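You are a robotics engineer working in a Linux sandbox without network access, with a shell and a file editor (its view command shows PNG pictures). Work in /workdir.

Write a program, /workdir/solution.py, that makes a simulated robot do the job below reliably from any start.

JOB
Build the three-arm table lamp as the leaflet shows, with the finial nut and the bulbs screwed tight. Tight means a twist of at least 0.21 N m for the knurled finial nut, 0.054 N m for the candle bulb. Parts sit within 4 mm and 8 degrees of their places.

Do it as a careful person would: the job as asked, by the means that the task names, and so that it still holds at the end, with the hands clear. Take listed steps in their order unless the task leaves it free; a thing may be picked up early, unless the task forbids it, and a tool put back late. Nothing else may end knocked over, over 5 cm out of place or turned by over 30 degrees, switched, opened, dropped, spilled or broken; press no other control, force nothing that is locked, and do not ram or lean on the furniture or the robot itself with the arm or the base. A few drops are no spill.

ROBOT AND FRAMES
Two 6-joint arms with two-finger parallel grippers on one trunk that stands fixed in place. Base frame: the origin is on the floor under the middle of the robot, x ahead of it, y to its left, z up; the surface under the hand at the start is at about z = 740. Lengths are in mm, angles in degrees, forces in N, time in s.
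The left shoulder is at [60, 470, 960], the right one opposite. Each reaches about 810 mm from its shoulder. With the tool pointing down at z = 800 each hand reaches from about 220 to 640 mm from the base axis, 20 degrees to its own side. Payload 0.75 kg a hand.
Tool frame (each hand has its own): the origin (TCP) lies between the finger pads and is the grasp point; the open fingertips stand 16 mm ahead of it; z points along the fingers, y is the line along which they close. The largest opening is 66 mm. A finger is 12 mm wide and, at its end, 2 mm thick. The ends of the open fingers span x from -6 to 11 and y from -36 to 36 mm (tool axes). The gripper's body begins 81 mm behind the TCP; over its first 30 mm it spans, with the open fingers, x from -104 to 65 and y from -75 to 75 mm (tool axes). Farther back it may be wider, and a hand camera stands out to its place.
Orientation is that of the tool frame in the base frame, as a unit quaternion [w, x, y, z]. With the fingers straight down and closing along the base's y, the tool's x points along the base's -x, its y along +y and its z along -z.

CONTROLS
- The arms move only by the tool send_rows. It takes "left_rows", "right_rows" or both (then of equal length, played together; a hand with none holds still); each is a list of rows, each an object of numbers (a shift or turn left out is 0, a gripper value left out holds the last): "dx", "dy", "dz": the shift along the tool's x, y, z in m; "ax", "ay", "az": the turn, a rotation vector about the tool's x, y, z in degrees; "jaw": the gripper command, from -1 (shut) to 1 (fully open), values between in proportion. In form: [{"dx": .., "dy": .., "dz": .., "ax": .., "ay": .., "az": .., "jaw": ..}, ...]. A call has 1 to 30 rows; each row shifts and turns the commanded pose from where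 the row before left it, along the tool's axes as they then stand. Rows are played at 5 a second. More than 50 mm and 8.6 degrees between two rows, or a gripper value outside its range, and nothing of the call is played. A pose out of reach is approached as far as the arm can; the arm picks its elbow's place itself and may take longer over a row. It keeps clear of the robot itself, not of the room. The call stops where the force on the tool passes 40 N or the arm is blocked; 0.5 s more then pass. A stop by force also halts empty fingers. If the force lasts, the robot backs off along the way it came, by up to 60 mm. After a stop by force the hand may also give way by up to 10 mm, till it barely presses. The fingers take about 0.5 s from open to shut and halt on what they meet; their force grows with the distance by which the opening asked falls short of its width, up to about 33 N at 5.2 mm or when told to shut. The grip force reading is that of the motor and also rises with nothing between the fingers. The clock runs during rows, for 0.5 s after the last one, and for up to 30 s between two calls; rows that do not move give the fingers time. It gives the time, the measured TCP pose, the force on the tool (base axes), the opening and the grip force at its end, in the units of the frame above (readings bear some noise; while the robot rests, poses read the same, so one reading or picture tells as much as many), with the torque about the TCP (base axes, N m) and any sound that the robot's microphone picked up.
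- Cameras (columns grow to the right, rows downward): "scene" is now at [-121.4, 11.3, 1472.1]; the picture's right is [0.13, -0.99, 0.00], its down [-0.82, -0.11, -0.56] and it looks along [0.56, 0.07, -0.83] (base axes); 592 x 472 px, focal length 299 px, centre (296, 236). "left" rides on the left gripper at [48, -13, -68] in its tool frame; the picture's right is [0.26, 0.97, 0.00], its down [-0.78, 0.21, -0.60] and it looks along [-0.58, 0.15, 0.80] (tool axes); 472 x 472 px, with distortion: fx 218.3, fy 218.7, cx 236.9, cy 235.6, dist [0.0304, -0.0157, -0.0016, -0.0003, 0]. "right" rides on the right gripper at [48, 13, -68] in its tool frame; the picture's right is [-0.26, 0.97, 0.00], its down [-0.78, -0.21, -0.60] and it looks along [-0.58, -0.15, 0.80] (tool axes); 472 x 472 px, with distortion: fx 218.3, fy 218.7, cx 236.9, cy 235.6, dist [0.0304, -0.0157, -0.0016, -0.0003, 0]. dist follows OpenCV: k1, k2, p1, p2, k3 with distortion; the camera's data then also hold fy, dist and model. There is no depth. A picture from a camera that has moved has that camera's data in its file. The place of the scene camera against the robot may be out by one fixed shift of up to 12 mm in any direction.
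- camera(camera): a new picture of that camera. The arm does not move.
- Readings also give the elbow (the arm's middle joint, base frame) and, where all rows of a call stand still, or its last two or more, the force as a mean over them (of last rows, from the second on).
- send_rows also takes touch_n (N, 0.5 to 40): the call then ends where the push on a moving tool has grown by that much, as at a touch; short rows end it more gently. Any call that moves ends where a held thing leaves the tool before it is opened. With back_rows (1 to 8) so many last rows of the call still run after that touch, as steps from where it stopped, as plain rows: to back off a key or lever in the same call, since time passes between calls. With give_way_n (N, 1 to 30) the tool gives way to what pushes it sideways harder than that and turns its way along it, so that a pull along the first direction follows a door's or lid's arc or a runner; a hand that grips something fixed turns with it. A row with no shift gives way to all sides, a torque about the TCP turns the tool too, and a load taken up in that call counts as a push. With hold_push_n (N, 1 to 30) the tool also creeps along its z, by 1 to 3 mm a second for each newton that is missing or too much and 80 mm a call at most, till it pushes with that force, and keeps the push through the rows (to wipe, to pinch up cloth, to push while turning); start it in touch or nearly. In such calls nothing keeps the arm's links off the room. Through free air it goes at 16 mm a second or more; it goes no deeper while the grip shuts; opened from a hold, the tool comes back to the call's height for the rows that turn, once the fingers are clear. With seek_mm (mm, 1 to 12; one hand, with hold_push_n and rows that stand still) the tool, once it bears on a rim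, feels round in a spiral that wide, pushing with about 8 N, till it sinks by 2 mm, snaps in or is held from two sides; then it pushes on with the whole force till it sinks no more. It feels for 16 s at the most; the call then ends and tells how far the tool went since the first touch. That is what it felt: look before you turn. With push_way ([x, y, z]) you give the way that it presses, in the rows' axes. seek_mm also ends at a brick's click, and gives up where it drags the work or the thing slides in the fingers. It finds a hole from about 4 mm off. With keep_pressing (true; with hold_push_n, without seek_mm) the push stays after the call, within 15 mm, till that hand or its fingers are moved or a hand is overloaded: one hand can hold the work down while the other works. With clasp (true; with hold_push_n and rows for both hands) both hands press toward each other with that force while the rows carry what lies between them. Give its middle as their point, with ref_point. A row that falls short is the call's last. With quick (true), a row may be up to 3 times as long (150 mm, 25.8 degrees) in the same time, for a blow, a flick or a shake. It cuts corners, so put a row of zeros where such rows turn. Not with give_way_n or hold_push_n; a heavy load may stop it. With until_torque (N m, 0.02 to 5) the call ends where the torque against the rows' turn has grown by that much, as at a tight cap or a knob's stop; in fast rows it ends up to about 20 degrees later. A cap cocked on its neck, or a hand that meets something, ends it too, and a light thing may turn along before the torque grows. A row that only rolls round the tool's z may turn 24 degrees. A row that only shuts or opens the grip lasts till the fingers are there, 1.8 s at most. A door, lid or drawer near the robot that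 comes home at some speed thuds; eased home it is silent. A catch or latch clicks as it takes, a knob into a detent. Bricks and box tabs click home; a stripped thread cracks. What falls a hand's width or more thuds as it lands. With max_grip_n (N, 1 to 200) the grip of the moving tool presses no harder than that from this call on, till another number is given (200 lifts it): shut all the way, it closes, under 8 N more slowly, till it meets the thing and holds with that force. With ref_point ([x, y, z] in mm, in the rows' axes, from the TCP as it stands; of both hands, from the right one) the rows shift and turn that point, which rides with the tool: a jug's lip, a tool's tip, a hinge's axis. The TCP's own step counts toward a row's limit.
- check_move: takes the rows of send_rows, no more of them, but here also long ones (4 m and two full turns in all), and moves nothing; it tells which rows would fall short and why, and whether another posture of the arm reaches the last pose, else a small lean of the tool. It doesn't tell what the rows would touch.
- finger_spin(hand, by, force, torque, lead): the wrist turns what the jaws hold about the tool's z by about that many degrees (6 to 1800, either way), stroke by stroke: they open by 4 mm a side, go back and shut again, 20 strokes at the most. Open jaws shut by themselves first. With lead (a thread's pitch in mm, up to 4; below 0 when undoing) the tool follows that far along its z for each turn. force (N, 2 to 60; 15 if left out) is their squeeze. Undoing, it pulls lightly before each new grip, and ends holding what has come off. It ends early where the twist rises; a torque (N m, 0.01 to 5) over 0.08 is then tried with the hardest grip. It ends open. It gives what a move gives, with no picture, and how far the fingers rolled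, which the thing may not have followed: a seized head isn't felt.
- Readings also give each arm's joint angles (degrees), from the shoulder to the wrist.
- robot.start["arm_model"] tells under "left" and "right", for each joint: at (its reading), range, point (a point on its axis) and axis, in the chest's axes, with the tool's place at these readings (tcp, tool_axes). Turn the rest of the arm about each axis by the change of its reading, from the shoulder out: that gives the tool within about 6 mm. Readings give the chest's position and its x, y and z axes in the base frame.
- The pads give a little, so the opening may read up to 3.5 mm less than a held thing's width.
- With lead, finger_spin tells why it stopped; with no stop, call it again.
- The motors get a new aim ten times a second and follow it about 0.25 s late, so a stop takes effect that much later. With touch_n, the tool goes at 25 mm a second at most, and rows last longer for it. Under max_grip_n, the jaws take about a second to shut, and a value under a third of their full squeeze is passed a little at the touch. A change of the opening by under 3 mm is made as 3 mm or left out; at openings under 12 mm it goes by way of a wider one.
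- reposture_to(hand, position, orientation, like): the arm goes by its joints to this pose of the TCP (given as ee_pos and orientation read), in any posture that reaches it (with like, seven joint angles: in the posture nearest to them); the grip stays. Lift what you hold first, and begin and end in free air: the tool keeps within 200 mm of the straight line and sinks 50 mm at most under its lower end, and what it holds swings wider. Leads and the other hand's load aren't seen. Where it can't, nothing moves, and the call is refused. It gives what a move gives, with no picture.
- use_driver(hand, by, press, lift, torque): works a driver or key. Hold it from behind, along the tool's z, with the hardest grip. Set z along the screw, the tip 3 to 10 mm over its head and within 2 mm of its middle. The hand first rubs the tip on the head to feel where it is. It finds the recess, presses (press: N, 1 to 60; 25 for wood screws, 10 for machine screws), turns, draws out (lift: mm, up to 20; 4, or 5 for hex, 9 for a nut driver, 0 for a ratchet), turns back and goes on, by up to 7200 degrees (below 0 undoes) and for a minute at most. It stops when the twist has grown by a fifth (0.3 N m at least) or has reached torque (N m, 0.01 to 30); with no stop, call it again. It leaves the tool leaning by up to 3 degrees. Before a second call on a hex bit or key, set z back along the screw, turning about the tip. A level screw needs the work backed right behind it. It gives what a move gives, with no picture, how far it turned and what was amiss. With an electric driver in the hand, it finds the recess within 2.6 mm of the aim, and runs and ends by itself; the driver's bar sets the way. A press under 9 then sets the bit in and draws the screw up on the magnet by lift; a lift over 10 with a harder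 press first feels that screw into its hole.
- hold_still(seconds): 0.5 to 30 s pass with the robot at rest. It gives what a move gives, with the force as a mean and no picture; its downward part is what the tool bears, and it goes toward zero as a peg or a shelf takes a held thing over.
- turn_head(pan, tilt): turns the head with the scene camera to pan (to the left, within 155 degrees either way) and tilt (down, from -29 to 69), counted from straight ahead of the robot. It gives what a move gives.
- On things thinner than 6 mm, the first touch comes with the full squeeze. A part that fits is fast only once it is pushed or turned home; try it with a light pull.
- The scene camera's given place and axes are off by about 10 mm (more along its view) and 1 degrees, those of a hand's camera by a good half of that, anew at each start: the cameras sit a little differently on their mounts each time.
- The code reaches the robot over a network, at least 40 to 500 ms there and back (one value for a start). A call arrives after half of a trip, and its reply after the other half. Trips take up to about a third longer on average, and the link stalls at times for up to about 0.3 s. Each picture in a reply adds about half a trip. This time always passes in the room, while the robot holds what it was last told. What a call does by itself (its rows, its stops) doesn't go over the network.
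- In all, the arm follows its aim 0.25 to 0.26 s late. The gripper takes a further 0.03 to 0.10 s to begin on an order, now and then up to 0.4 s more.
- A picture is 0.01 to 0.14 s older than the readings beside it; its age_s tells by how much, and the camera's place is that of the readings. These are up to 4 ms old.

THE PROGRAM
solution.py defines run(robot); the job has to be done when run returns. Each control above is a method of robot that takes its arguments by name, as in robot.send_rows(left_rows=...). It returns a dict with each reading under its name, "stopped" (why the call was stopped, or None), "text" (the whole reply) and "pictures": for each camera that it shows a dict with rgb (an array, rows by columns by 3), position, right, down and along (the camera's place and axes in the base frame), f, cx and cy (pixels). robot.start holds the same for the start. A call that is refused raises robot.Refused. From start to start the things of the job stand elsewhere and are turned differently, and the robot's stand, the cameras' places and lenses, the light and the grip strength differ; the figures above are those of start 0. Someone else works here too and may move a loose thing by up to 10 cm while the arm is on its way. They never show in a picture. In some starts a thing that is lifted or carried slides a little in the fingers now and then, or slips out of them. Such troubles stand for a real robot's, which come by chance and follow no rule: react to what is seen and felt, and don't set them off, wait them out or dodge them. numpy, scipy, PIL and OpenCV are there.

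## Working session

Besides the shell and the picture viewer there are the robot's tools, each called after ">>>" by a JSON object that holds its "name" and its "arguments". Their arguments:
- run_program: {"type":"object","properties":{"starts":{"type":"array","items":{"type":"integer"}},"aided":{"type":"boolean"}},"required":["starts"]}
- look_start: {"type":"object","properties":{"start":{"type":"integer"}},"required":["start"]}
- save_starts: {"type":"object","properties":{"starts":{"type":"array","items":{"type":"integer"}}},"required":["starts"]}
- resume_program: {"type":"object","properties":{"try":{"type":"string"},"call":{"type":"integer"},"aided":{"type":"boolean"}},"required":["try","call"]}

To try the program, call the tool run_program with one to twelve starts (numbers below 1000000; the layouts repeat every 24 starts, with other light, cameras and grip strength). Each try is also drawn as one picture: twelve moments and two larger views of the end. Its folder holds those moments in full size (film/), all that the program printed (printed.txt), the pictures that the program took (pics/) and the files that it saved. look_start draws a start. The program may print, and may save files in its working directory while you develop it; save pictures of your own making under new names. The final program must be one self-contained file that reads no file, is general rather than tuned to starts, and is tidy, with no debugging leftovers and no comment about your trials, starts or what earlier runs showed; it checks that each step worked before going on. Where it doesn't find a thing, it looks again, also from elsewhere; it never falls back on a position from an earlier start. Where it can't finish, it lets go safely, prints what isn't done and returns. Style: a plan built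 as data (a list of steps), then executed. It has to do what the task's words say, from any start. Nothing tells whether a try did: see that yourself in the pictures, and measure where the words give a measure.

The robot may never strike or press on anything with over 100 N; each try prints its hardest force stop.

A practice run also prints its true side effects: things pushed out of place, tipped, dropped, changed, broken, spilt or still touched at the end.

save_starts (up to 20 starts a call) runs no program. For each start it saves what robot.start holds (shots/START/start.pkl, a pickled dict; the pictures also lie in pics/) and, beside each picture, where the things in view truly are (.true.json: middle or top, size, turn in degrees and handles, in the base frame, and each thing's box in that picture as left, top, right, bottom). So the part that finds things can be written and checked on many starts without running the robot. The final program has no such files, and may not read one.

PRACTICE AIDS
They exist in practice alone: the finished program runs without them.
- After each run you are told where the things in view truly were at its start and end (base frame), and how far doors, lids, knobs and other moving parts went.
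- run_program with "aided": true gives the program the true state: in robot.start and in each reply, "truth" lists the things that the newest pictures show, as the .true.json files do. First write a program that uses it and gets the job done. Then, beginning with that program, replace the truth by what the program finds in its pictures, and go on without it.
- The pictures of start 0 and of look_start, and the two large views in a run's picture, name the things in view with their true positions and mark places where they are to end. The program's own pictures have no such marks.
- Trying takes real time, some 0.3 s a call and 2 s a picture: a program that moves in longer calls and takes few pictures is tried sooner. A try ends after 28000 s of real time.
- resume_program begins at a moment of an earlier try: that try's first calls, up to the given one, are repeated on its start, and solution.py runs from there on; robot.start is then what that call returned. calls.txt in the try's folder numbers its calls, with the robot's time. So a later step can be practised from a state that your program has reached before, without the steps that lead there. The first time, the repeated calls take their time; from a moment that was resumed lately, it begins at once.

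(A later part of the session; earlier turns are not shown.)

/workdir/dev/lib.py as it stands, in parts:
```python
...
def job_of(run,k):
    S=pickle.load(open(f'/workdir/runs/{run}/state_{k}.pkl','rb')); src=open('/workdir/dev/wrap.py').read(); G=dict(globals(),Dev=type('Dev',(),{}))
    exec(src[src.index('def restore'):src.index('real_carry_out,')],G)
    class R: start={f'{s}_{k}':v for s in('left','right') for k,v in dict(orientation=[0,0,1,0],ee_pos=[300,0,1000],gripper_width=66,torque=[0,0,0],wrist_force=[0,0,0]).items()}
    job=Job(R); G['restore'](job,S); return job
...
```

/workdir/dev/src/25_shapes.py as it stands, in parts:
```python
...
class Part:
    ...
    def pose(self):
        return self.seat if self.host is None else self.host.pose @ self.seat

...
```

```bash
cd /workdir/dev; cat src/50_hand.py src/35_calibrate.py src/20_arm.py
```

```text
# ------------------------------------------------------------------ moving a hand

FULL_OPENING = 66.0
ROW_GRAIN = np.array([0.1, 0.1, 0.1, 0.01, 0.01, 0.01])     # the robot rounds its rows
JITTER = np.diag([0.07, 0.09, 0.08, 0.1, 0.1, 0.15]) ** 2 + np.outer(*[[0, 0, 0.2, 0, -0.2, 0]] * 2)   # of a stop


class Hand:
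    """Drives one arm.  Its joints sag and stick, so each is aimed a little beyond where it should go."""

    def __init__(self, robot, side):
        self.robot, self.side, self.arm = robot, side, Arm(side)
        self.read(robot.start)
        self.aim = self.motors.copy()
        self.trim = np.zeros(6)                      # from the tool's reading to the camera's, which is finer
        self.way = np.zeros(6)                       # the way each joint last went
        self.lag = np.r_[np.zeros(6), np.ones(7)]    # each joint's offset; its friction and the arm's sag over the usual
        self.doubt = np.diag([0.5] * 6 + [0.25] * 7) ** 2
        self.view = None                             # its camera's newest picture
        self.load = self.tracing = None              # the part it holds, and how the camera saw it in the fingers
        self.puzzled = False                         # whether that picture didn't tell how the part sits
        self.emptied = False                         # whether it was felt to leave the fingers
        self.goal = None                             # where it is putting that part
        self.way_out = None                          # where it can back off to from a tight place

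    def read(self, reply):
        w, *vector = reply[self.side + "_orientation"]
        T = shift(reply[self.side + "_ee_pos"])
        T[:3, :3] = Rotation.from_quat([*vector, w]).as_matrix()
        self.motors = self.arm.backward(T)
        self.opening = reply[self.side + "_gripper_width"]
        self.force = np.array(reply[self.side + "_wrist_force"])
        self.twist = np.array(reply[self.side + "_torque"]) @ T[:3, Z]

    @property
    def joints(self):
        return self.motors + self.trim

    @property
    def pose(self):
        return self.arm.tool(self.joints)

    @property
    def camera(self):
        return self.arm.camera(self.joints, self.arm.errors)

    def trailing(self, joints):
        """The matrix that turns `lag` into how far the joints trail their aims.  The shoulder's grows with stretch."""
        stretch = length((self.arm.links(joints)[2][:3, 3] - self.arm.shoulder)[:2])
        friction = self.way * [0.08, 0.0017 * stretch, 0.3, 0.1, 0.15, 0.15]
        return np.c_[np.eye(6), np.diag(friction), [0, 0.0033 * (310 - stretch), 0, 0, 0, 0]]

    def learn(self):
        """Learns from how far the joints trail at a stop in free air."""
        trailing = self.trailing(self.joints)
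        gain = self.doubt @ trailing.T @ inverse(trailing @ self.doubt @ trailing.T + JITTER)
        self.lag += gain @ np.clip(self.aim - self.motors - trailing @ self.lag, -1.5, 1.5)
        self.doubt -= gain @ trailing @ self.doubt

    def unsettle(self, degrees):
        self.doubt += np.diag([degrees] * 6 + [degrees / 10] * 7) ** 2

    def look(self):
        picture = self.robot.camera(camera=self.side)["pictures"][self.side]
        camera = shift(picture["position"])
        camera[:3, :3] = Rotation.from_matrix(np.array([picture[key] for key in ("right", "down", "along")]).T).as_matrix()
        self.trim = self.arm.backward(camera @ inverse(self.arm.given_mount)) - self.motors
        self.view = View(self.arm, picture, self.joints, self.opening)
        return self.view

    def adopt_mount(self, views, readings):
        """Takes the camera's given place on the hand from many of the motors' readings, since each one is coarse."""
        arm = self.arm
        cameras = arm.forward([view.joints for view in views]) @ arm.given_mount
        arm.given_mount[:3, 3] = (inverse(arm.forward(readings)) @ cameras)[:, :3, 3].mean(0) - arm.reading_bias
        for view, joints in zip(views, arm.backward(cameras @ inverse(arm.given_mount))):
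            view.joints = joints
        self.trim = views[-1].joints - readings[-1]

    def send(self, aims, opening=None, **options):
        """Plays rows that lead through a list of joint aims, and sets the fingers during the last ones."""
        commands, rows = [self.arm.forward(self.aim)], []
        for pose in self.arm.forward(aims):
            whole = to_step(inverse(commands[-1]) @ pose)
            for left in range(int(max(length(whole[:3]) / 48, length(whole[3:]) / 8.3)) + 1, 0, -1):
                step = np.round(to_step(inverse(commands[-1]) @ pose) / left / ROW_GRAIN) * ROW_GRAIN
                commands.append(commands[-1] @ from_step(step))
                rows.append(dict(zip(("dx", "dy", "dz", "ax", "ay", "az"), map(float, [*step[:3] / 1000, *step[3:]]))))
        if opening is not None:
            rows[max(len(rows) - 4, 0)]["jaw"] = float(min(opening / FULL_OPENING * 2 - 1, 1))
        for first in range(0, len(rows), 30):
            try:
                reply = self.robot.send_rows(**{self.side + "_rows": rows[first:first + 30]}, **options)
            except self.robot.Refused as refusal:
                raise Trouble(f"a move was refused: {refusal}") from refusal
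            self.read(reply)
            if reply["stopped"]:
                self.aim, self.emptied = self.motors.copy(), "left the tool" in reply["stopped"]
                raise Trouble(f"the {self.side} hand was stopped: {reply['stopped']}")
            if any("out of reach" in key for key in reply):
                self.aim = self.motors + self.trailing(self.joints) @ self.lag
                raise Trouble(f"the {self.side} hand fell short")
            self.aim = self.arm.backward(commands[:first + 31][-1])

    def follow(self, path, speed=1.0, free=True, opening=None):
        """Goes along a list of joint angles, gently at both ends.  What it misses in free air, it learns from."""
        if np.isnan(path).any():
            raise Trouble(f"the {self.side} hand can't reach there")
        path = np.vstack([self.joints, path])
        poses = self.arm.forward(path)
        steps = to_step(inverse(poses[:-1]) @ poses[1:])
        cost = np.maximum(length(steps[:, :3]) / 34, length(steps[:, 3:]) / 7) / speed + 1e-6
        reach = np.r_[0, np.cumsum(cost)]
        count = int(reach[-1]) + 4
        pace = np.minimum(1, np.minimum(np.arange(1, count + 1) / 2, np.arange(count, 0, -1) ** 2 / 12))
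        marks = np.cumsum(pace) / pace.sum() * reach[-1]
        rows = np.stack([np.interp(marks, reach, column) for column in path.T], 1)
        here, aims = path[0], []
        for row, ahead in zip([path[0], *rows], [rows[2], *rows[1:], rows[-1]]):
            self.way = np.where(np.abs(ahead - here) > 0.015, np.sign(ahead - here), self.way)
            here = np.where(((row - here) * self.way > 0) | (np.abs(row - here) > 1), row, here)
            aims.append(here - self.trim + self.trailing(here) @ self.lag)
        self.unsettle(min(0.025 + 0.03 * reach[-1] * speed, 0.4))
        self.send(np.array(aims + aims[-1:]), opening)
        if free:
            self.learn()

    def trace(self, poses, speed=0.4, free=True):
        self.follow(self.arm.joints_for(poses), speed, free)

    def glide(self, T, speed=0.4, free=True):
        """Goes straight to a pose."""
        step = to_step(inverse(self.pose) @ T)
        count = int(max(length(step[:3]) / 5, length(step[3:]) / 2)) + 1
        self.trace(self.pose @ from_step(np.outer(np.arange(1, count + 1) / count, step)), speed, free)

    def settle(self, T):
        """Goes to a pose close by, and corrects what it misses."""
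        for _ in range(3):
            if length((self.pose - T)[:3, 3]) > 1.2:
                self.glide(T, 0.2, free=False)

    def twirl(self, centre, degrees, rise=0.0, speed=0.8, free=False):
        """Turns about the upright line through a point, rising by so much."""
        shares = np.linspace(0, 1, int(abs(degrees) / 4) + 2)[1:]
        self.trace(shift(0, 0, rise * shares) @ turned_about(centre, degrees * shares) @ self.pose, speed, free)

    def swing(self, corners, opening=None):
        """Goes by the joints through a list of postures."""
        legs = [np.linspace(a, b, 20)[1:] for a, b in zip([self.joints, *corners], corners)]
        self.follow(np.vstack(legs), opening=opening)

    def open(self, opening):
        self.unsettle(0.08)
        self.send(np.tile(self.aim, (3, 1)), opening)

    def shut(self, force):
        self.emptied = False
        self.unsettle(0.08)
        self.send(np.tile(self.aim, (3, 1)), 0, max_grip_n=force)


# ------------------------------------------------------------------ calibration

def find_tracks(views):
    """Spots that show in several pictures: rows of (picture, spot, slope x, slope y)."""
    sift, spots = cv2.SIFT_create(700, contrastThreshold=0.01), []
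    for view in views:
        own = [other.rgb.max(2) for other in views if other.arm is view.arm]
        fingers = cv2.dilate((np.median(own, 0) < 55).astype(np.uint8), np.ones((11, 11), np.uint8))
        keys, marks = sift.detectAndCompute(cv2.cvtColor(view.rgb, cv2.COLOR_RGB2GRAY), 1 - fingers)
        spots.append((view.slopes(np.array([key.pt for key in keys]) - 0.25), unit(np.sqrt(marks)).astype(np.float32)))
    parent = {}

    def root(item):
        while parent.setdefault(item, item) != item:
            item = parent[item]
        return item

    for i, j in itertools.combinations(range(len(views)), 2):
        likeness = spots[i][1] @ spots[j][1].T
        best, second = np.argsort(-likeness, 1)[:, :2].T
        own = np.arange(len(best))
        clear = (1 - likeness[own, best] < 0.6 * (1 - likeness[own, second])) & (likeness.argmax(0)[best] == own)
        own, best = own[clear], best[clear]
        if len(own) < 12:
            continue
        _, agree = cv2.findEssentialMat(spots[i][0][own], spots[j][0][best], np.eye(3), cv2.RANSAC, 0.99,
                                        0.8 / views[i].focal[0], 40)
        if agree is not None and agree.sum() >= max(11, len(own) / 3):
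            for a, b in np.c_[own, best][agree[:, 0] > 0]:
                parent[root((i, a))] = root((j, b))
    groups = {}
    for item in list(parent):
        groups.setdefault(root(item), []).append(item)
    tracks = [group for group in groups.values() if 3 <= len(group) == len({i for i, _ in group})]
    return np.array([(i, number, *spots[i][0][k]) for number, track in enumerate(tracks) for i, k in track])


def summed(index, values, count):
    total = np.zeros((count,) + values.shape[1:])
    np.add.at(total, index, values)
    return total


def finger_misses(view, backdrop, tried):
    """How far, in pixels, the fingers' outline lies beyond its edges in the backdrop, for each row of errors tried."""
    edges = np.array([FINGER[:3, [1, 3, 0]], FINGER[2::-1, [2, 4, 0]]]) + [0, FULL_OPENING / 2, 0]
    ends = np.linspace(edges[:, :-1], edges[:, 1:], 9)[[range(1, 7), range(2, 8)], ...].reshape(2, -1, 3)
    misses, offsets = [], np.arange(-16, 16.1, 0.5)
    for side in (1, -1):
        pixels, onward = (view.pixels(carried(view.camera @ inverse(view.arm.mount(tried)), end * [1, side, 1])) for end in ends)
        outward = unit(onward[0] - pixels[0])[:, ::-1] * [-side, side]
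        across = cv2.remap(backdrop, (pixels[0, :, None] + offsets[:, None] * outward[:, None]).astype(np.float32), None, cv2.INTER_LINEAR)
        rise = across[:, 2:] - across[:, :-2]
        steep = np.maximum(rise - 0.6 * rise.max(1, keepdims=True), 0) + 1e-9
        misses.append(np.sum((pixels - pixels[0]) * outward, -1) - steep @ offsets[1:-1] / steep.sum(1))
    return np.hstack(misses)


WOBBLE = np.array([0.1, 0.1, 0.1, 0.02, 0.02, 0.02])     # how far a single picture's pose may be off besides


def calibrate(arms, views):
    """Finds the arms' errors from overlapping pictures and the fingers in them.  Returns the spots' places in the room."""
    tracks = find_tracks(views)
    shot, spot, seen = tracks[:, 0].astype(int), tracks[:, 1].astype(int), tracks[:, 2:]
    count, size, spots = len(views), len(Arm.SPREAD), spot.max() + 1
    spread = np.r_[np.tile(Arm.SPREAD, len(arms)), np.tile(WOBBLE, count)]
    unknown = np.zeros(len(spread))
    points, nudges = None, 0.01 * np.vstack([np.zeros(size), np.eye(size)])
    own_views = [[view for view in views if view.arm is arm] for arm in arms]
    backdrops = [np.percentile([view.rgb.max(2) for view in own], 70, axis=0).astype(np.float32) for own in own_views]
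    for round_ in range(22):
        cameras, chain = np.zeros((count, 4, 4)), np.zeros((count, 6, len(unknown)))
        for i, view in enumerate(views):
            own, wobble = arms.index(view.arm) * size, len(arms) * size + 6 * i
            poses = view.arm.camera(view.joints, unknown[own:own + size] + nudges)
            chain[i, :, own:own + size] = to_step(inverse(poses[0]) @ poses[1:]).T / 0.01
            chain[i, :, wobble:wobble + 6] = np.eye(6)
            cameras[i] = poses[0] @ from_step(unknown[wobble:wobble + 6])
        turns, eyes = cameras[shot, :3, :3], cameras[shot, :3, 3]
        if points is None or round_ in (4, 8):
            rays = unit(np.einsum("nij,nj->ni", turns, np.c_[seen, np.ones(len(seen))]))
            across = np.eye(3) - rays[:, :, None] * rays[:, None]
            normal = summed(spot, across, spots) + 1e-6 * np.eye(3)
            points = np.linalg.solve(normal, summed(spot, across @ eyes[..., None], spots))[..., 0]
            usable = (np.linalg.eigvalsh(normal)[:, 0] > 0.01)[spot]
        local = np.einsum("nji,nj->ni", turns, points[spot] - eyes)
        depth = np.maximum(local[:, 2:], 30)
        miss = (local[:, :2] / depth - seen) * views[0].focal[0]
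        tolerance = max(0.35, 10 * 0.7 ** round_)
        weight = usable * (local[:, 2] > 30) / (1 + (length(miss) / tolerance) ** 2) / tolerance ** 2
        by_local = np.concatenate([np.tile(np.eye(2), (len(miss), 1, 1)), -(local[:, :2] / depth)[..., None]], 2)
        by_local *= (views[0].focal[0] / depth)[..., None]
        by_pose = np.concatenate([-by_local, np.radians(np.cross(by_local, local[:, None]))], 2)
        by_point = by_local @ turns.transpose(0, 2, 1)
        pose_t, point_t = (part.transpose(0, 2, 1) * weight[:, None, None] for part in (by_pose, by_point))
        loose = np.linalg.inv(summed(spot, point_t @ by_point, spots) + 1e-6 * np.eye(3))
        pull = summed(spot, point_t @ miss[..., None], spots)
        link = np.zeros((spots, count, 6, 3))
        link[spot, shot] = pose_t @ by_point
        link = link.reshape(spots, -1, 3)
        eased = link @ loose
        stiffness = -np.tensordot(eased, link, ([0, 2], [0, 2]))
        for i, block in enumerate(summed(shot, pose_t @ by_pose, count)):
            stiffness[6 * i:6 * i + 6, 6 * i:6 * i + 6] += block
        slope = summed(shot, pose_t @ miss[..., None], count).ravel() - (eased @ pull).sum(0)[:, 0]
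        chain = chain.reshape(6 * count, -1)
        information = chain.T @ stiffness @ chain + np.diag(spread ** -2.0)
        slope = chain.T @ slope + unknown / spread ** 2
        for k in range(len(arms) if round_ > 4 else 0):
            own = slice(k * size, (k + 1) * size)
            outline = finger_misses(own_views[k][0], backdrops[k], unknown[own] + nudges)
            by_error = (outline[1:] - outline[0]) / 0.01
            weighted = 3 * by_error / (1 + (outline[0] / max(1, 4 * np.median(np.abs(outline[0])))) ** 2)
            information[own, own] += weighted @ by_error.T
            slope[own] += weighted @ outline[0]
        change = -np.linalg.solve(information, slope)
        unknown += change
        points -= (loose @ (pull + ((chain @ change) @ link)[..., None]))[..., 0]
    for k, arm in enumerate(arms):
        arm.errors = unknown[k * size:(k + 1) * size]
    for view in views:
        view.place()
    return points[np.bincount(spot[usable & (length(miss) < 1)], minlength=spots) >= 3]


def balance_colours(arm, views):
    """Takes out the camera's colour cast, by the commonest colour in the middle of the table: the mat's green."""
    middle, samples = grid_over((380, -220), (620, 220), 6, MAT_TOP), []
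    for view in views:
        if view.arm is arm:
            pixels = view.pixels(middle)
            samples.append((view.colours(pixels) / arm.balance)[view.shows(pixels)] + 1)
    samples = np.vstack(samples)
    green = np.median(samples, 0)
    for _ in range(6):
        ratios = np.log(samples / green)
        green = np.median(samples[(ratios.std(1) < 0.06) & (np.abs(ratios[:, 1]) < 0.5)], 0)
    arm.balance = (np.array([103, 123, 101.5]) / green).astype(np.float32)


def levelling(points, heights, tolerances):
    """The motion that brings most of the points to their heights; each tolerance leaves out more of the rest."""
    middle = points.mean(0)
    terms, plane = np.c_[np.ones(len(points)), (points - middle)[:, :2]], np.zeros(3)
    for tolerance in tolerances:
        weighted = terms.T / (1 + ((heights - points[:, Z] - terms @ plane) / tolerance) ** 2) ** 2
        plane = np.linalg.solve(weighted @ terms + np.diag([0, 1e3, 1e3]), weighted @ (heights - points[:, Z]))
    return shift(middle) @ from_step([0, 0, plane[0], *np.degrees([plane[2], -plane[1]]), 0]) @ shift(-middle)

# ------------------------------------------------------------------ the arms

UPPER_ARM, FOREARM, HAND, CRANK = 305.94, 300.0, 199.7, 11.31
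JOINT_RANGE = np.array([[-104, -74, 18, -154, 8, -172], [114, 69, 174, 154, 125, 172]], float)
FLANGE_TO_TOOL = shift(HAND, 0, 0) @ spin(Y, 90)

# A finger's cross sections in the tool frame: z, x from and to, y from and to beyond half the opening.
FINGER = np.array([[16.3, -1.5, 8.4, 0, 2.1], [0, -6.5, 12, 1, 7.5], [-20, -13.8, 16.2, 3.1, 17.4],
                   [-40, -21.6, 21, 6.7, 24.2], [-50, -26, 28.5, 8.7, 25.5], [-80, -28, 29, 12, 27]])


def finger_walls(upper, lower):
    """The planes round the finger between two cross sections, as normals and offsets."""
    slope = (upper - lower)[1:] / (upper[0] - lower[0])
    normals = np.array([[-1, 0, slope[0]], [1, 0, -slope[1]], [0, -1, slope[2]], [0, 1, -slope[3]], UP, -UP])
    offsets = np.r_[upper[1:] * [-1, 1, -1, 1] + normals[:4, Z] * upper[0], upper[0], -lower[0]]
    return normals, offsets


FINGER_WALLS = [finger_walls(*pair) for pair in zip(FINGER, FINGER[1:])]


class Arm:
    """One arm's kinematics.  The motors' readings are off; `errors` holds what the calibration found."""

    # Spread of the errors: six joint offsets, the camera's shift and turn, the arm's shift and lean on its stand.
    SPREAD = np.array([2, 0.5, 0.5, 4, 4, 4, 6, 6, 6, 0.35, 0.35, 0.35, 2.5, 2.5, 2.5, 0.35, 0.35])

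    def __init__(self, side):
        self.side = side
        mirror = 1 if side == "right" else -1
        self.shoulder = np.array([60.0, -470.0 * mirror, 960.0])
        self.signs = np.array([mirror, 1, 1, mirror, 1, mirror])
        self.given_mount = shift(47.6, 12.7 * mirror, -67.6) @ spin(Z, 15 * mirror) @ spin(Y, -36.8) @ spin(Z, 90)
        self.reading_bias = mirror * np.array([0.2, 0.07, -0.57])       # of the tool's place, along its own axes
        self.errors, self.balance = np.zeros(len(self.SPREAD)), np.ones(3, np.float32)
        self.level = np.eye(4)

    def links(self, joints):
        """Frames of the shoulder, elbow, wrist and tool at these joint angles."""
        a = np.moveaxis(np.asarray(joints, float) * self.signs, -1, 0)
        shoulder = shift(self.shoulder) @ spin(Z, a[0]) @ spin(Y, a[1] + CRANK)
        elbow = shoulder @ shift(0, 0, UPPER_ARM) @ spin(Y, a[2] - CRANK - 90)
        wrist = elbow @ shift(FOREARM, 0, 0) @ spin(X, a[3])
        return shoulder, elbow, wrist, wrist @ spin(Y, a[4]) @ spin(X, a[5]) @ FLANGE_TO_TOOL

    def forward(self, joints):
        return self.links(joints)[3]

    def backward(self, T):
        """Joint angles for tool poses, wrist bent downward; NaN where they are out of reach."""
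        wrist = T[..., :3, 3] - HAND * T[..., :3, Z] - self.shoulder
        span = length(wrist)
        with np.errstate(invalid="ignore"):
            rise = np.degrees(np.arccos((UPPER_ARM ** 2 + span ** 2 - FOREARM ** 2) / (2 * UPPER_ARM * span)))
            bend = np.degrees(np.arccos((UPPER_ARM ** 2 + FOREARM ** 2 - span ** 2) / (2 * UPPER_ARM * FOREARM)))
        q1, q2, q3 = bearing(wrist), angle_between(wrist, UP) - rise - CRANK, 180 - bend + CRANK
        M = spin(Y, 90 - q2 - q3) @ spin(Z, -q1) @ T @ spin(Y, -90)
        q4, q6 = np.arctan2(M[..., 1, 0], -M[..., 2, 0]), np.arctan2(M[..., 0, 1], M[..., 0, 2])
        q5 = np.arccos(np.clip(M[..., 0, 0], -1, 1))
        return np.stack([q1, q2, q3, *np.degrees([q4, q5, q6])], -1) * self.signs

    def stand(self, errors):
        """Takes poses from where the arm believes them to where they are."""
        lean = spin(X, errors[..., 15]) @ spin(Y, errors[..., 16])
        return self.level @ shift(self.shoulder + errors[..., 12:15]) @ lean @ shift(-self.shoulder)

    def tool(self, joints):
        """Where the tool truly is at these readings."""
        return self.stand(self.errors) @ self.forward(joints + self.errors[:6])

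    def joints_for(self, T):
        """The readings at which the tool truly has these poses; NaN beyond the joints' range."""
        joints = self.backward(inverse(self.stand(self.errors)) @ T) - self.errors[:6]
        fits = ((joints >= JOINT_RANGE[0]) & (joints <= JOINT_RANGE[1])).all(-1)
        return np.where(fits[..., None], joints, np.nan)

    def mount(self, errors):
        """The camera's pose in the tool frame."""
        askew = spin(X, errors[..., 9]) @ spin(Y, errors[..., 10]) @ spin(Z, errors[..., 11])
        return shift(errors[..., 6:9]) @ self.given_mount @ askew

    def camera(self, joints, errors):
        return self.stand(errors) @ self.forward(joints + errors[..., :6]) @ self.mount(errors)
```

```bash
cd /workdir/dev; cat > t45.py <<'EOF'
from lib import *
for d in sorted(glob.glob('/workdir/runs/05[367]_start*')+glob.glob('/workdir/runs/060_start*')):
    run=os.path.basename(d); out=[]
    for k in (4,12,13,19,25,28):
        try:
            j=job_of(run,k); out.append(j.foot.pose[:2,3])
        except Exception as e: out.append(None)
    f=lambda a,b: '   -   ' if a is None or b is None else str((b-a).round())
    print(run,'site',out[0].round() if out[0] is not None else None,'to nut',f(out[0],out[1]),'nut',f(out[1],out[2]),'sleeves',f(out[2],out[3]),'bulbs',f(out[3],out[4]))
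EOF
export OPENBLAS_NUM_THREADS=1; timeout 500 python3 t45.py; cat svA.txt svB.txt | grep -v "^06"
```

```text
053_start11 site [387. -56.] to nut [-3. -2.] nut [ 0. -1.] sleeves [-0. -1.] bulbs [-2. -0.]
053_start12 site [ 324. -103.] to nut [-0.  0.] nut [ 1. -1.] sleeves [2. 2.] bulbs [1. 1.]
053_start15 site [373.  39.] to nut [-4.  4.] nut [ 1. -0.] sleeves [2. 0.] bulbs [-3.  2.]
053_start16 site [385. -56.] to nut [-1. -3.] nut [ 1. -2.] sleeves [ 0. -0.] bulbs [ 0. -1.]
053_start17 site [389. -35.] to nut [-0. -0.] nut [ 3. -3.] sleeves [ 1. -1.] bulbs [2. 3.]
053_start18 site [335.  20.] to nut [-0.  1.] nut    -    sleeves    -    bulbs    -   
053_start22 site [346. -50.] to nut [-1. -2.] nut [-3.  6.] sleeves [ 0. -1.] bulbs [0. 2.]
053_start27 site [ 397. -117.] to nut [-3.  1.] nut [1. 2.] sleeves    -    bulbs    -   
053_start28 site [ 351. -127.] to nut [-1. -2.] nut [0. 0.] sleeves [-0.  0.] bulbs [2. 2.]
053_start8 site [388. -56.] to nut [-3. -4.] nut [-2. -2.] sleeves [-0.  0.] bulbs [-1. -2.]
056_start32 site [387. -56.] to nut [-2. -3.] nut [-1. -0.] sleeves [-1.  1.] bulbs [ 2. -0.]
056_start33 site [325.  47.] to nut [-2.  3.] nut [ 3. -1.] sleeves [1. 1.] bulbs [-0.  0.]
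056_start34 site [381.  44.] to nut [2. 4.] nut [-2.  1.] sleeves [ 0. -1.] bulbs [ 1. -2.]
056_start35 site [395. -55.] to nut [-1. -1.] nut [-1. -0.] sleeves [0. 1.] bulbs [-1.  1.]
056_start36 site [ 322. -105.] to nut [-3. -5.] nut [0. 0.] sleeves [ 1. -1.] bulbs [ 3. -3.]
056_start37 site [347. -48.] to nut [-2. -5.] nut [ 1. -0.] sleeves [-1.  0.] bulbs [-2.  0.]
056_start38 site [ 386. -126.] to nut [-2.  2.] nut [-0. -2.] sleeves [ 0. -0.] bulbs [ 1. -0.]
056_start39 site [377.  44.] to nut [4. 1.] nut [ 3. -3.] sleeves [ 0. -0.] bulbs [-2. -1.]
056_start40 site [381. -57.] to nut [-3. -1.] nut [1. 1.] sleeves [-1.  1.] bulbs [-2. -0.]
056_start41 site [389. -33.] to nut [-4. -2.] nut [-1. -3.] sleeves [-1.  2.] bulbs [12. -1.]
056_start42 site [335.  20.] to nut [-1.  6.] nut [4. 6.] sleeves [ 1. -2.] bulbs    -   
056_start43 site [ 362. -134.] to nut [-1.  0.] nut [-0. -0.] sleeves [0. 0.] bulbs [2. 1.]
057_start44 site [378.  41.] to nut [-5.  1.] nut [-3.  1.] sleeves [ 1. -1.] bulbs [1. 1.]
057_start45 site [ 420. -128.] to nut    -    nut    -    sleeves    -    bulbs    -   
057_start46 site [350. -52.] to nut [-1. -0.] nut [ 2. -1.] sleeves [-1.  1.] bulbs [3. 0.]
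057_start47 site [ 385. -151.] to nut [-2. -1.] nut [-0. -0.] sleeves [ 0. -0.] bulbs [-1.  1.]
057_start48 site [ 382. -118.] to nut [-3. -4.] nut [1. 2.] sleeves [-1. -1.] bulbs    -   
057_start49 site [340. -50.] to nut [1. 0.] nut [1. 1.] sleeves [-0. -0.] bulbs [ 1. -2.]
057_start50 site [ 348. -126.] to nut [-1. -4.] nut [-1. -0.] sleeves [-1. -0.] bulbs [-5.  1.]
057_start51 site [396. -58.] to nut [-3. -1.] nut [ 2. -1.] sleeves [ 1. -0.] bulbs [1. 3.]
057_start52 site None to nut    -    nut    -    sleeves    -    bulbs    -   
057_start53 site [ 392. -123.] to nut [-5. -3.] nut [ 1. -0.] sleeves [-2.  1.] bulbs [ 1. -0.]
057_start54 site [ 385. -132.] to nut [-1.  1.] nut [2. 1.] sleeves [-0.  0.] bulbs    -   
057_start55 site [344. -37.] to nut [-1. -3.] nut [-0.  1.] sleeves [0. 1.] bulbs [-0. -0.]
060_start56 site [390. -55.] to nut [-2. -1.] nut [ 0. -1.] sleeves [-1.  1.] bulbs [-3.  2.]
060_start57 site [320.  44.] to nut [0. 2.] nut [-2.  1.] sleeves [ 1. -1.] bulbs [1. 1.]
060_start58 site [379.  40.] to nut    -    nut    -    sleeves    -    bulbs    -   
060_start59 site [394. -56.] to nut [-1. -0.] nut [1. 1.] sleeves [ 0. -0.] bulbs [0. 5.]
060_start60 site [ 326. -108.] to nut [-3. -0.] nut [-1. -1.] sleeves [ 1. -0.] bulbs [-0.  0.]
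060_start61 site [343. -48.] to nut [-2. -4.] nut [ 0. -0.] sleeves [18.  7.] bulbs [ 0. -0.]
060_start62 site [372. -46.] to nut [-3. -1.] nut [ 0. -0.] sleeves [ 1. -0.] bulbs [-1.  1.]
060_start63 site [377.  41.] to nut [-0.  2.] nut [ 1. -2.] sleeves [ 1. -0.] bulbs [1. 3.]
060_start64 site [383. -56.] to nut [-3.  0.] nut [ 0. -1.] sleeves [-0.  1.] bulbs [-1. -3.]
060_start65 site [388. -34.] to nut [-2. -0.] nut [2. 1.] sleeves [1. 1.] bulbs [-0.  2.]
060_start66 site [334.  22.] to nut [-1.  4.] nut [-0.  1.] sleeves [-1. -1.] bulbs [ 1. -1.]
060_start67 site [ 362. -130.] to nut [-2.  0.] nut [-1. -2.] sleeves [0. 0.] bulbs [-0. -0.]
057_start54 missing {} arm0.43 arm0.45 [] 32s
057_start55 missing {} arm0.42 arm0.45 [] 29s
```

```bash
cd /workdir/dev; awk 'length>130 {print FILENAME": "FNR": "length": "$0}' src/*.py; awk 'length>120' src/*.py | wc -l; cat src/00_head.py; cat build.py
```

```text
src/35_calibrate.py: 54: 139:         across = cv2.remap(backdrop, (pixels[0, :, None] + offsets[:, None] * outward[:, None]).astype(np.float32), None, cv2.INTER_LINEAR)
src/42_find.py: 86: 134:             yield [Part(kind, shift(self.ground[i, j]) @ poses[(likeness[:, i, j].argmax() + k) % 24], fallen=fallen) for k in others]
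src/42_find.py: 117: 131:         found = fit([part], nearest_views(self.views, part.middle, count), shift(part.middle), loose_spread(part), others, reaches)
src/45_room.py: 61: 131:         near = np.flatnonzero(((self.centres > corners.min((0, 1)) - reach) & (self.centres < corners.max((0, 1)) + reach)).all(1))
src/60_planner.py: 138: 131:         costs = np.where((room > 10) & (self.room.mat.depth(spots) > radius + 6), dislike(spots) + excess(-room, -50, -10), np.inf)
src/60_planner.py: 287: 131:             worth[k] += 2 * np.mean(view.shows(view.pixels(points)) & ~hidden(view.eye, points, part.shape, view.tool @ part.seat))
src/60_planner.py: 293: 132:         poses = (shift(point) @ spin(Z, SPINS[::3]) @ spin(Y, leans + 180) @ shift(0.45 * distance, 0, -distance)).reshape(-1, 4, 4)
src/70_job.py: 579: 132:         *[("mount", "arm", count) for count in (1, 2, 3)], ("face_arms",), ("mount", "cover"), ("mount", "nut"), ("tighten", "nut"),
40
"""Builds the three-arm table lamp.  Lengths are in mm, angles in degrees, poses are 4x4 matrices."""
import functools
import itertools
import math
from collections import Counter
from contextlib import suppress
from dataclasses import dataclass, replace

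import cv2
import numpy as np
from scipy import ndimage
from scipy.spatial import ConvexHull, cKDTree
from scipy.spatial.transform import Rotation

cv2.setNumThreads(1)
X, Y, Z = 0, 1, 2
UP = np.array([0.0, 0.0, 1.0])


class Trouble(Exception):
    """A step did not work as meant."""


SETBACKS = (Trouble, ValueError, IndexError)    # pictures that show too little can leave a measurement without an answer

"""build.py final | dev [stop] [RUN:STEP[:STOP] ...] | exp RUN STEP FILE"""
import sys,glob,pickle
code=''.join(open(f).read() for f in sorted(glob.glob('/workdir/dev/src/*.py'))); a=sys.argv[1:]
def entry(run,step,stop=99):
    f=f'/workdir/runs/{run}/state_{step}.pkl'; print('resume',run,'call',pickle.load(open(f,'rb'))['n']); return run.split('_')[1],(f,int(step),int(stop))
if a[0]=='dev':
    stop=[x for x in a[1:] if x.isdigit()]
    code+=f"\nRESUMES,STOP={dict(entry(*x.split(':')) for x in a[1:] if ':' in x)},{stop[0] if stop else 99}\n"+open('/workdir/dev/wrap.py').read()
    code+=''.join(open(x).read() for x in a[1:] if x.endswith('.py'))
if a[0]=='exp':
    code+=f"\nRESUMES,STOP={dict([entry(a[1],a[2])])},99\n"+open('/workdir/dev/wrap.py').read()
    code+=open(a[3]).read()+f"\nJob.experiment=experiment; PLAN[{a[2]}:]=[('experiment',)]; ATTEMPTS=1; Job.give_up=lambda s:None\n"
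compile(code,'solution.py','exec'); open('/workdir/solution.py','w').write(code)
```

```bash
cd /workdir/dev; awk 'length>120 {print FILENAME": "FNR": "length": "$0}' src/*.py | cut -c1-220
```

```text
src/00_head.py: 24: 121: SETBACKS = (Trouble, ValueError, IndexError)    # pictures that show too little can leave a measurement without an answer
src/10_geometry.py: 31: 127:     T[..., :3, :3] = Rotation.from_rotvec(step[..., 3:].reshape(-1, 3), degrees=True).as_matrix().reshape(T[..., :3, :3].shape)
src/25_shapes.py: 219: 121: RESTS = dict(foot=[0], stem=[0, 70, 115, 180], bead=[0, 90], hub=[0, 90, 180], arm=[0, 90, -90, 68, -68], cover=[0, 180],
src/35_calibrate.py: 52: 129:         pixels, onward = (view.pixels(carried(view.camera @ inverse(view.arm.mount(tried)), end * [1, side, 1])) for end in ends)
src/35_calibrate.py: 54: 139:         across = cv2.remap(backdrop, (pixels[0, :, None] + offsets[:, None] * outward[:, None]).astype(np.float32), None, cv2.INTER_LINEAR)
src/35_calibrate.py: 65: 123:     """Finds the arms' errors from overlapping pictures and the fingers in them.  Returns the spots' places in the room."""
src/40_fit.py: 111: 126:             change += np.linalg.solve(information, slopes.T @ (pull * miss).sum(1) - (unknown + change - prior) / spread ** 2)
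src/42_find.py: 86: 134:             yield [Part(kind, shift(self.ground[i, j]) @ poses[(likeness[:, i, j].argmax() + k) % 24], fallen=fallen) for k in others]
src/42_find.py: 117: 131:         found = fit([part], nearest_views(self.views, part.middle, count), shift(part.middle), loose_spread(part), others, reaches)
src/42_find.py: 128: 122:     spots = spots[(spots[:, Z] > MAT_TOP + 15) & (spots[:, X] > 400) & (spots[:, X] < 1000) & (np.abs(spots[:, Y]) < 450)]
src/45_room.py: 61: 131:         near = np.flatnonzero(((self.centres > corners.min((0, 1)) - reach) & (self.centres < corners.max((0, 1)) + reach)).all(1))
src/45_room.py: 67: 124:         gaps = np.minimum(gaps, self.tree.query(forearm, distance_upper_bound=enough + LINK_RADIUS)[0].min(1) - LINK_RADIUS)
src/50_hand.py: 19: 121:         self.lag = np.r_[np.zeros(6), np.ones(7)]    # each joint's offset; its friction and the arm's sag over the usual
src/50_hand.py: 68: 123:         camera[:3, :3] = Rotation.from_matrix(np.array([picture[key] for key in ("right", "down", "along")]).T).as_matrix()
src/55_grasp.py: 35: 128:         grasps = shift(1.5, 0, 0.3 + 0.085 * np.abs(leans)) @ spin(Y, leans) @ spin(Z, flips) @ spin(X, 180) @ shift(-FINGERTIP)
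src/55_grasp.py: 88: 126:     return [(backed(T, 65), 0), (backed(T, 30), 0), (raised(T, 5), 0), (T, 5), (raised(T, lift / 2), 0), (raised(T, lift), 0)]
src/55_grasp.py: 115: 122:             alike = (length(poses[..., :3, 3] - T[:3, 3]) < 20) & (np.sum(poses[..., :3, :3] * T[:3, :3], (-1, -2)) > 2.8)
src/55_grasp.py: 133: 121:                     each = self.obstacles.gap(hand.arm, self.joints[hand][row, tried].reshape(-1, 6), opening, enough=10)
src/55_grasp.py: 168: 124:                 best = Transfer(total[a, b], hand, grasps[row, a], spins[b] - spins[a], (first_opening[a], last_opening[b]))
src/60_planner.py: 7: 123:               hub=Goal("foot", shift(0, 0, 102), 58, period=120), arm=Goal("hub", shift(HOLE, 0, 27), 20.8, 4, period=360),
src/60_planner.py: 10: 127:               bulb=Goal("arm", shift(SOCKET, 0, 37.2), 7, 1.3, press=6), shade=Goal("arm", shift(SOCKET, 0, 13.4), 87, 4.2, 2))
src/60_planner.py: 112: 123:                 options.append((later + min(self.direct(part, goal).cost, EASY_TRANSFER + STOPOVER_COST + last_leg), goal))
src/60_planner.py: 138: 131:         costs = np.where((room > 10) & (self.room.mat.depth(spots) > radius + 6), dislike(spots) + excess(-room, -50, -10), np.inf)
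src/60_planner.py: 173: 123:             turns = [turn for turn in THIRDS if all(abs(wrapped(turn - bearing(arm.seat[:3, 3]))) > 60 for arm in mounted)]
src/60_planner.py: 185: 122:         return min([(self.direct(part, goal).cost, part, goal) for part in self.spare(kind) for goal in self.goals(kind)],
src/60_planner.py: 202: 121:         return Ways(hands or self.hands, taking(pose @ grasps_of(part), self.lift(part)), grip_on(part).width, obstacles,
src/60_planner.py: 265: 129:                 costs = np.maximum.accumulate(np.where(smooth, np.maximum(costs[:, 1:], costs[:, :1]), np.inf), 1) + 400 / counts
src/60_planner.py: 287: 131:             worth[k] += 2 * np.mean(view.shows(view.pixels(points)) & ~hidden(view.eye, points, part.shape, view.tool @ part.seat))
src/60_planner.py: 293: 132:         poses = (shift(point) @ spin(Z, SPINS[::3]) @ spin(Y, leans + 180) @ shift(0.45 * distance, 0, -distance)).reshape(-1, 4, 4)
src/70_job.py: 66: 123:         hand.swing(plan_route(hand.arm, hand.joints, joints, lambda way: obstacles.gap(hand.arm, way, hand.opening, load)),
src/70_job.py: 114: 124:         return part.host is not None and self.find_on_seat(part, nearest_views(volume.views, part.middle, 4), enough - 0.05)
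src/70_job.py: 181: 122:             spread, reach = ([0.4, 0.4, 0.4, 0.8, 0.8, 2], 3) if host.kind == "hub" else ([1.5, 1.5, 0.8, 0, 0.4, 1.5], 5)
src/70_job.py: 182: 124:             pose = fit(family, views, host.pose, spread, self.room.besides(family), (reach, 3, 1.5, 1.2)).motion @ host.pose
src/70_job.py: 191: 124:             found = best_fit(family, views, arm.pose, [0.8, 0.3, 1, 0, 0, 2], self.room.besides(family), SWIVELS, WELL_SEEN)
src/70_job.py: 205: 127:             far = best_fit([part], [view], axes, shows * [2.5, 0.7, 2.5, 3, 5, 3], others, np.unique(shows * SLIPS, axis=0), 1)
src/70_job.py: 303: 127:             slack = goal.slack * (1 + min(count, 3) / 5)    # the more often it stops short, the likelier the seat is misjudged
src/70_job.py: 395: 122:         """After trouble: notes what has left the fingers and whether the lamp may have moved, and leaves tight places."""
src/70_job.py: 512: 124:         """Runs a part down in long strokes, and goes on in short ones once it resists, so that slipping fingers stay on."""
src/70_job.py: 558: 129:             hand.trace(shift(0, 0, -sunk - sinking * shares) @ turned_about(centre, -turned - step * shares) @ start, 0.8, False)
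src/70_job.py: 579: 132:         *[("mount", "arm", count) for count in (1, 2, 3)], ("face_arms",), ("mount", "cover"), ("mount", "nut"), ("tighten", "nut"),
```

```bash
cd /workdir/dev; cp -r src src_pre_tidy; sed -n 26,33p src/10_geometry.py; sed -n 217,222p src/25_shapes.py; sed -n 104,114p src/40_fit.py
```

```text
def from_step(step):
    """The pose for six numbers: a shift and a rotation vector."""
    step = np.asarray(step, float)
    T = shift(step[..., :3])
    T[..., :3, :3] = Rotation.from_rotvec(step[..., 3:].reshape(-1, 3), degrees=True).as_matrix().reshape(T[..., :3, :3].shape)
    return T

# How many of each there are, and the tilts at which they can come to rest.
COUNTS = dict(foot=1, stem=1, bead=1, hub=1, arm=3, cover=1, nut=1, pan=3, sleeve=3, bulb=3, shade=3)
RESTS = dict(foot=[0], stem=[0, 70, 115, 180], bead=[0, 90], hub=[0, 90, 180], arm=[0, 90, -90, 68, -68], cover=[0, 180],
             nut=[0, 115], pan=[0, 180], sleeve=[0, 90], bulb=[0, 72, 100], shade=[0, 88, 180])
LEANS = {kind: sorted({*tilts, *((-35, 35) if kind == "arm" else range(30, 180, 30))}) for kind, tilts in RESTS.items()}
RACK_TOP = 796.0
        slopes, places, worth, weights = map(np.vstack, zip(*found))
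        change = np.zeros(len(spread))
        for width in np.geomspace(reach, max(0.45, reach / 3.5), 6):
            miss = places - (slopes @ change)[:, None]
            pull = worth * np.exp(-0.5 * (miss / width) ** 2)
            pull /= (pull.sum(1, keepdims=True) + 0.25) * (2.4 * width) ** 2
            information = slopes.T @ (slopes * pull.sum(1, keepdims=True)) + np.diag(spread ** -2.0)
            change += np.linalg.solve(information, slopes.T @ (pull * miss).sum(1) - (unknown + change - prior) / spread ** 2)
        unknown += change
    met = (worth * np.exp(-0.5 * ((places - (slopes @ change)[:, None]) / 0.8) ** 2)).max(1)
    support = np.average(met, weights=weights[:, 0]) * ramp(len(met), 10, 40)
```

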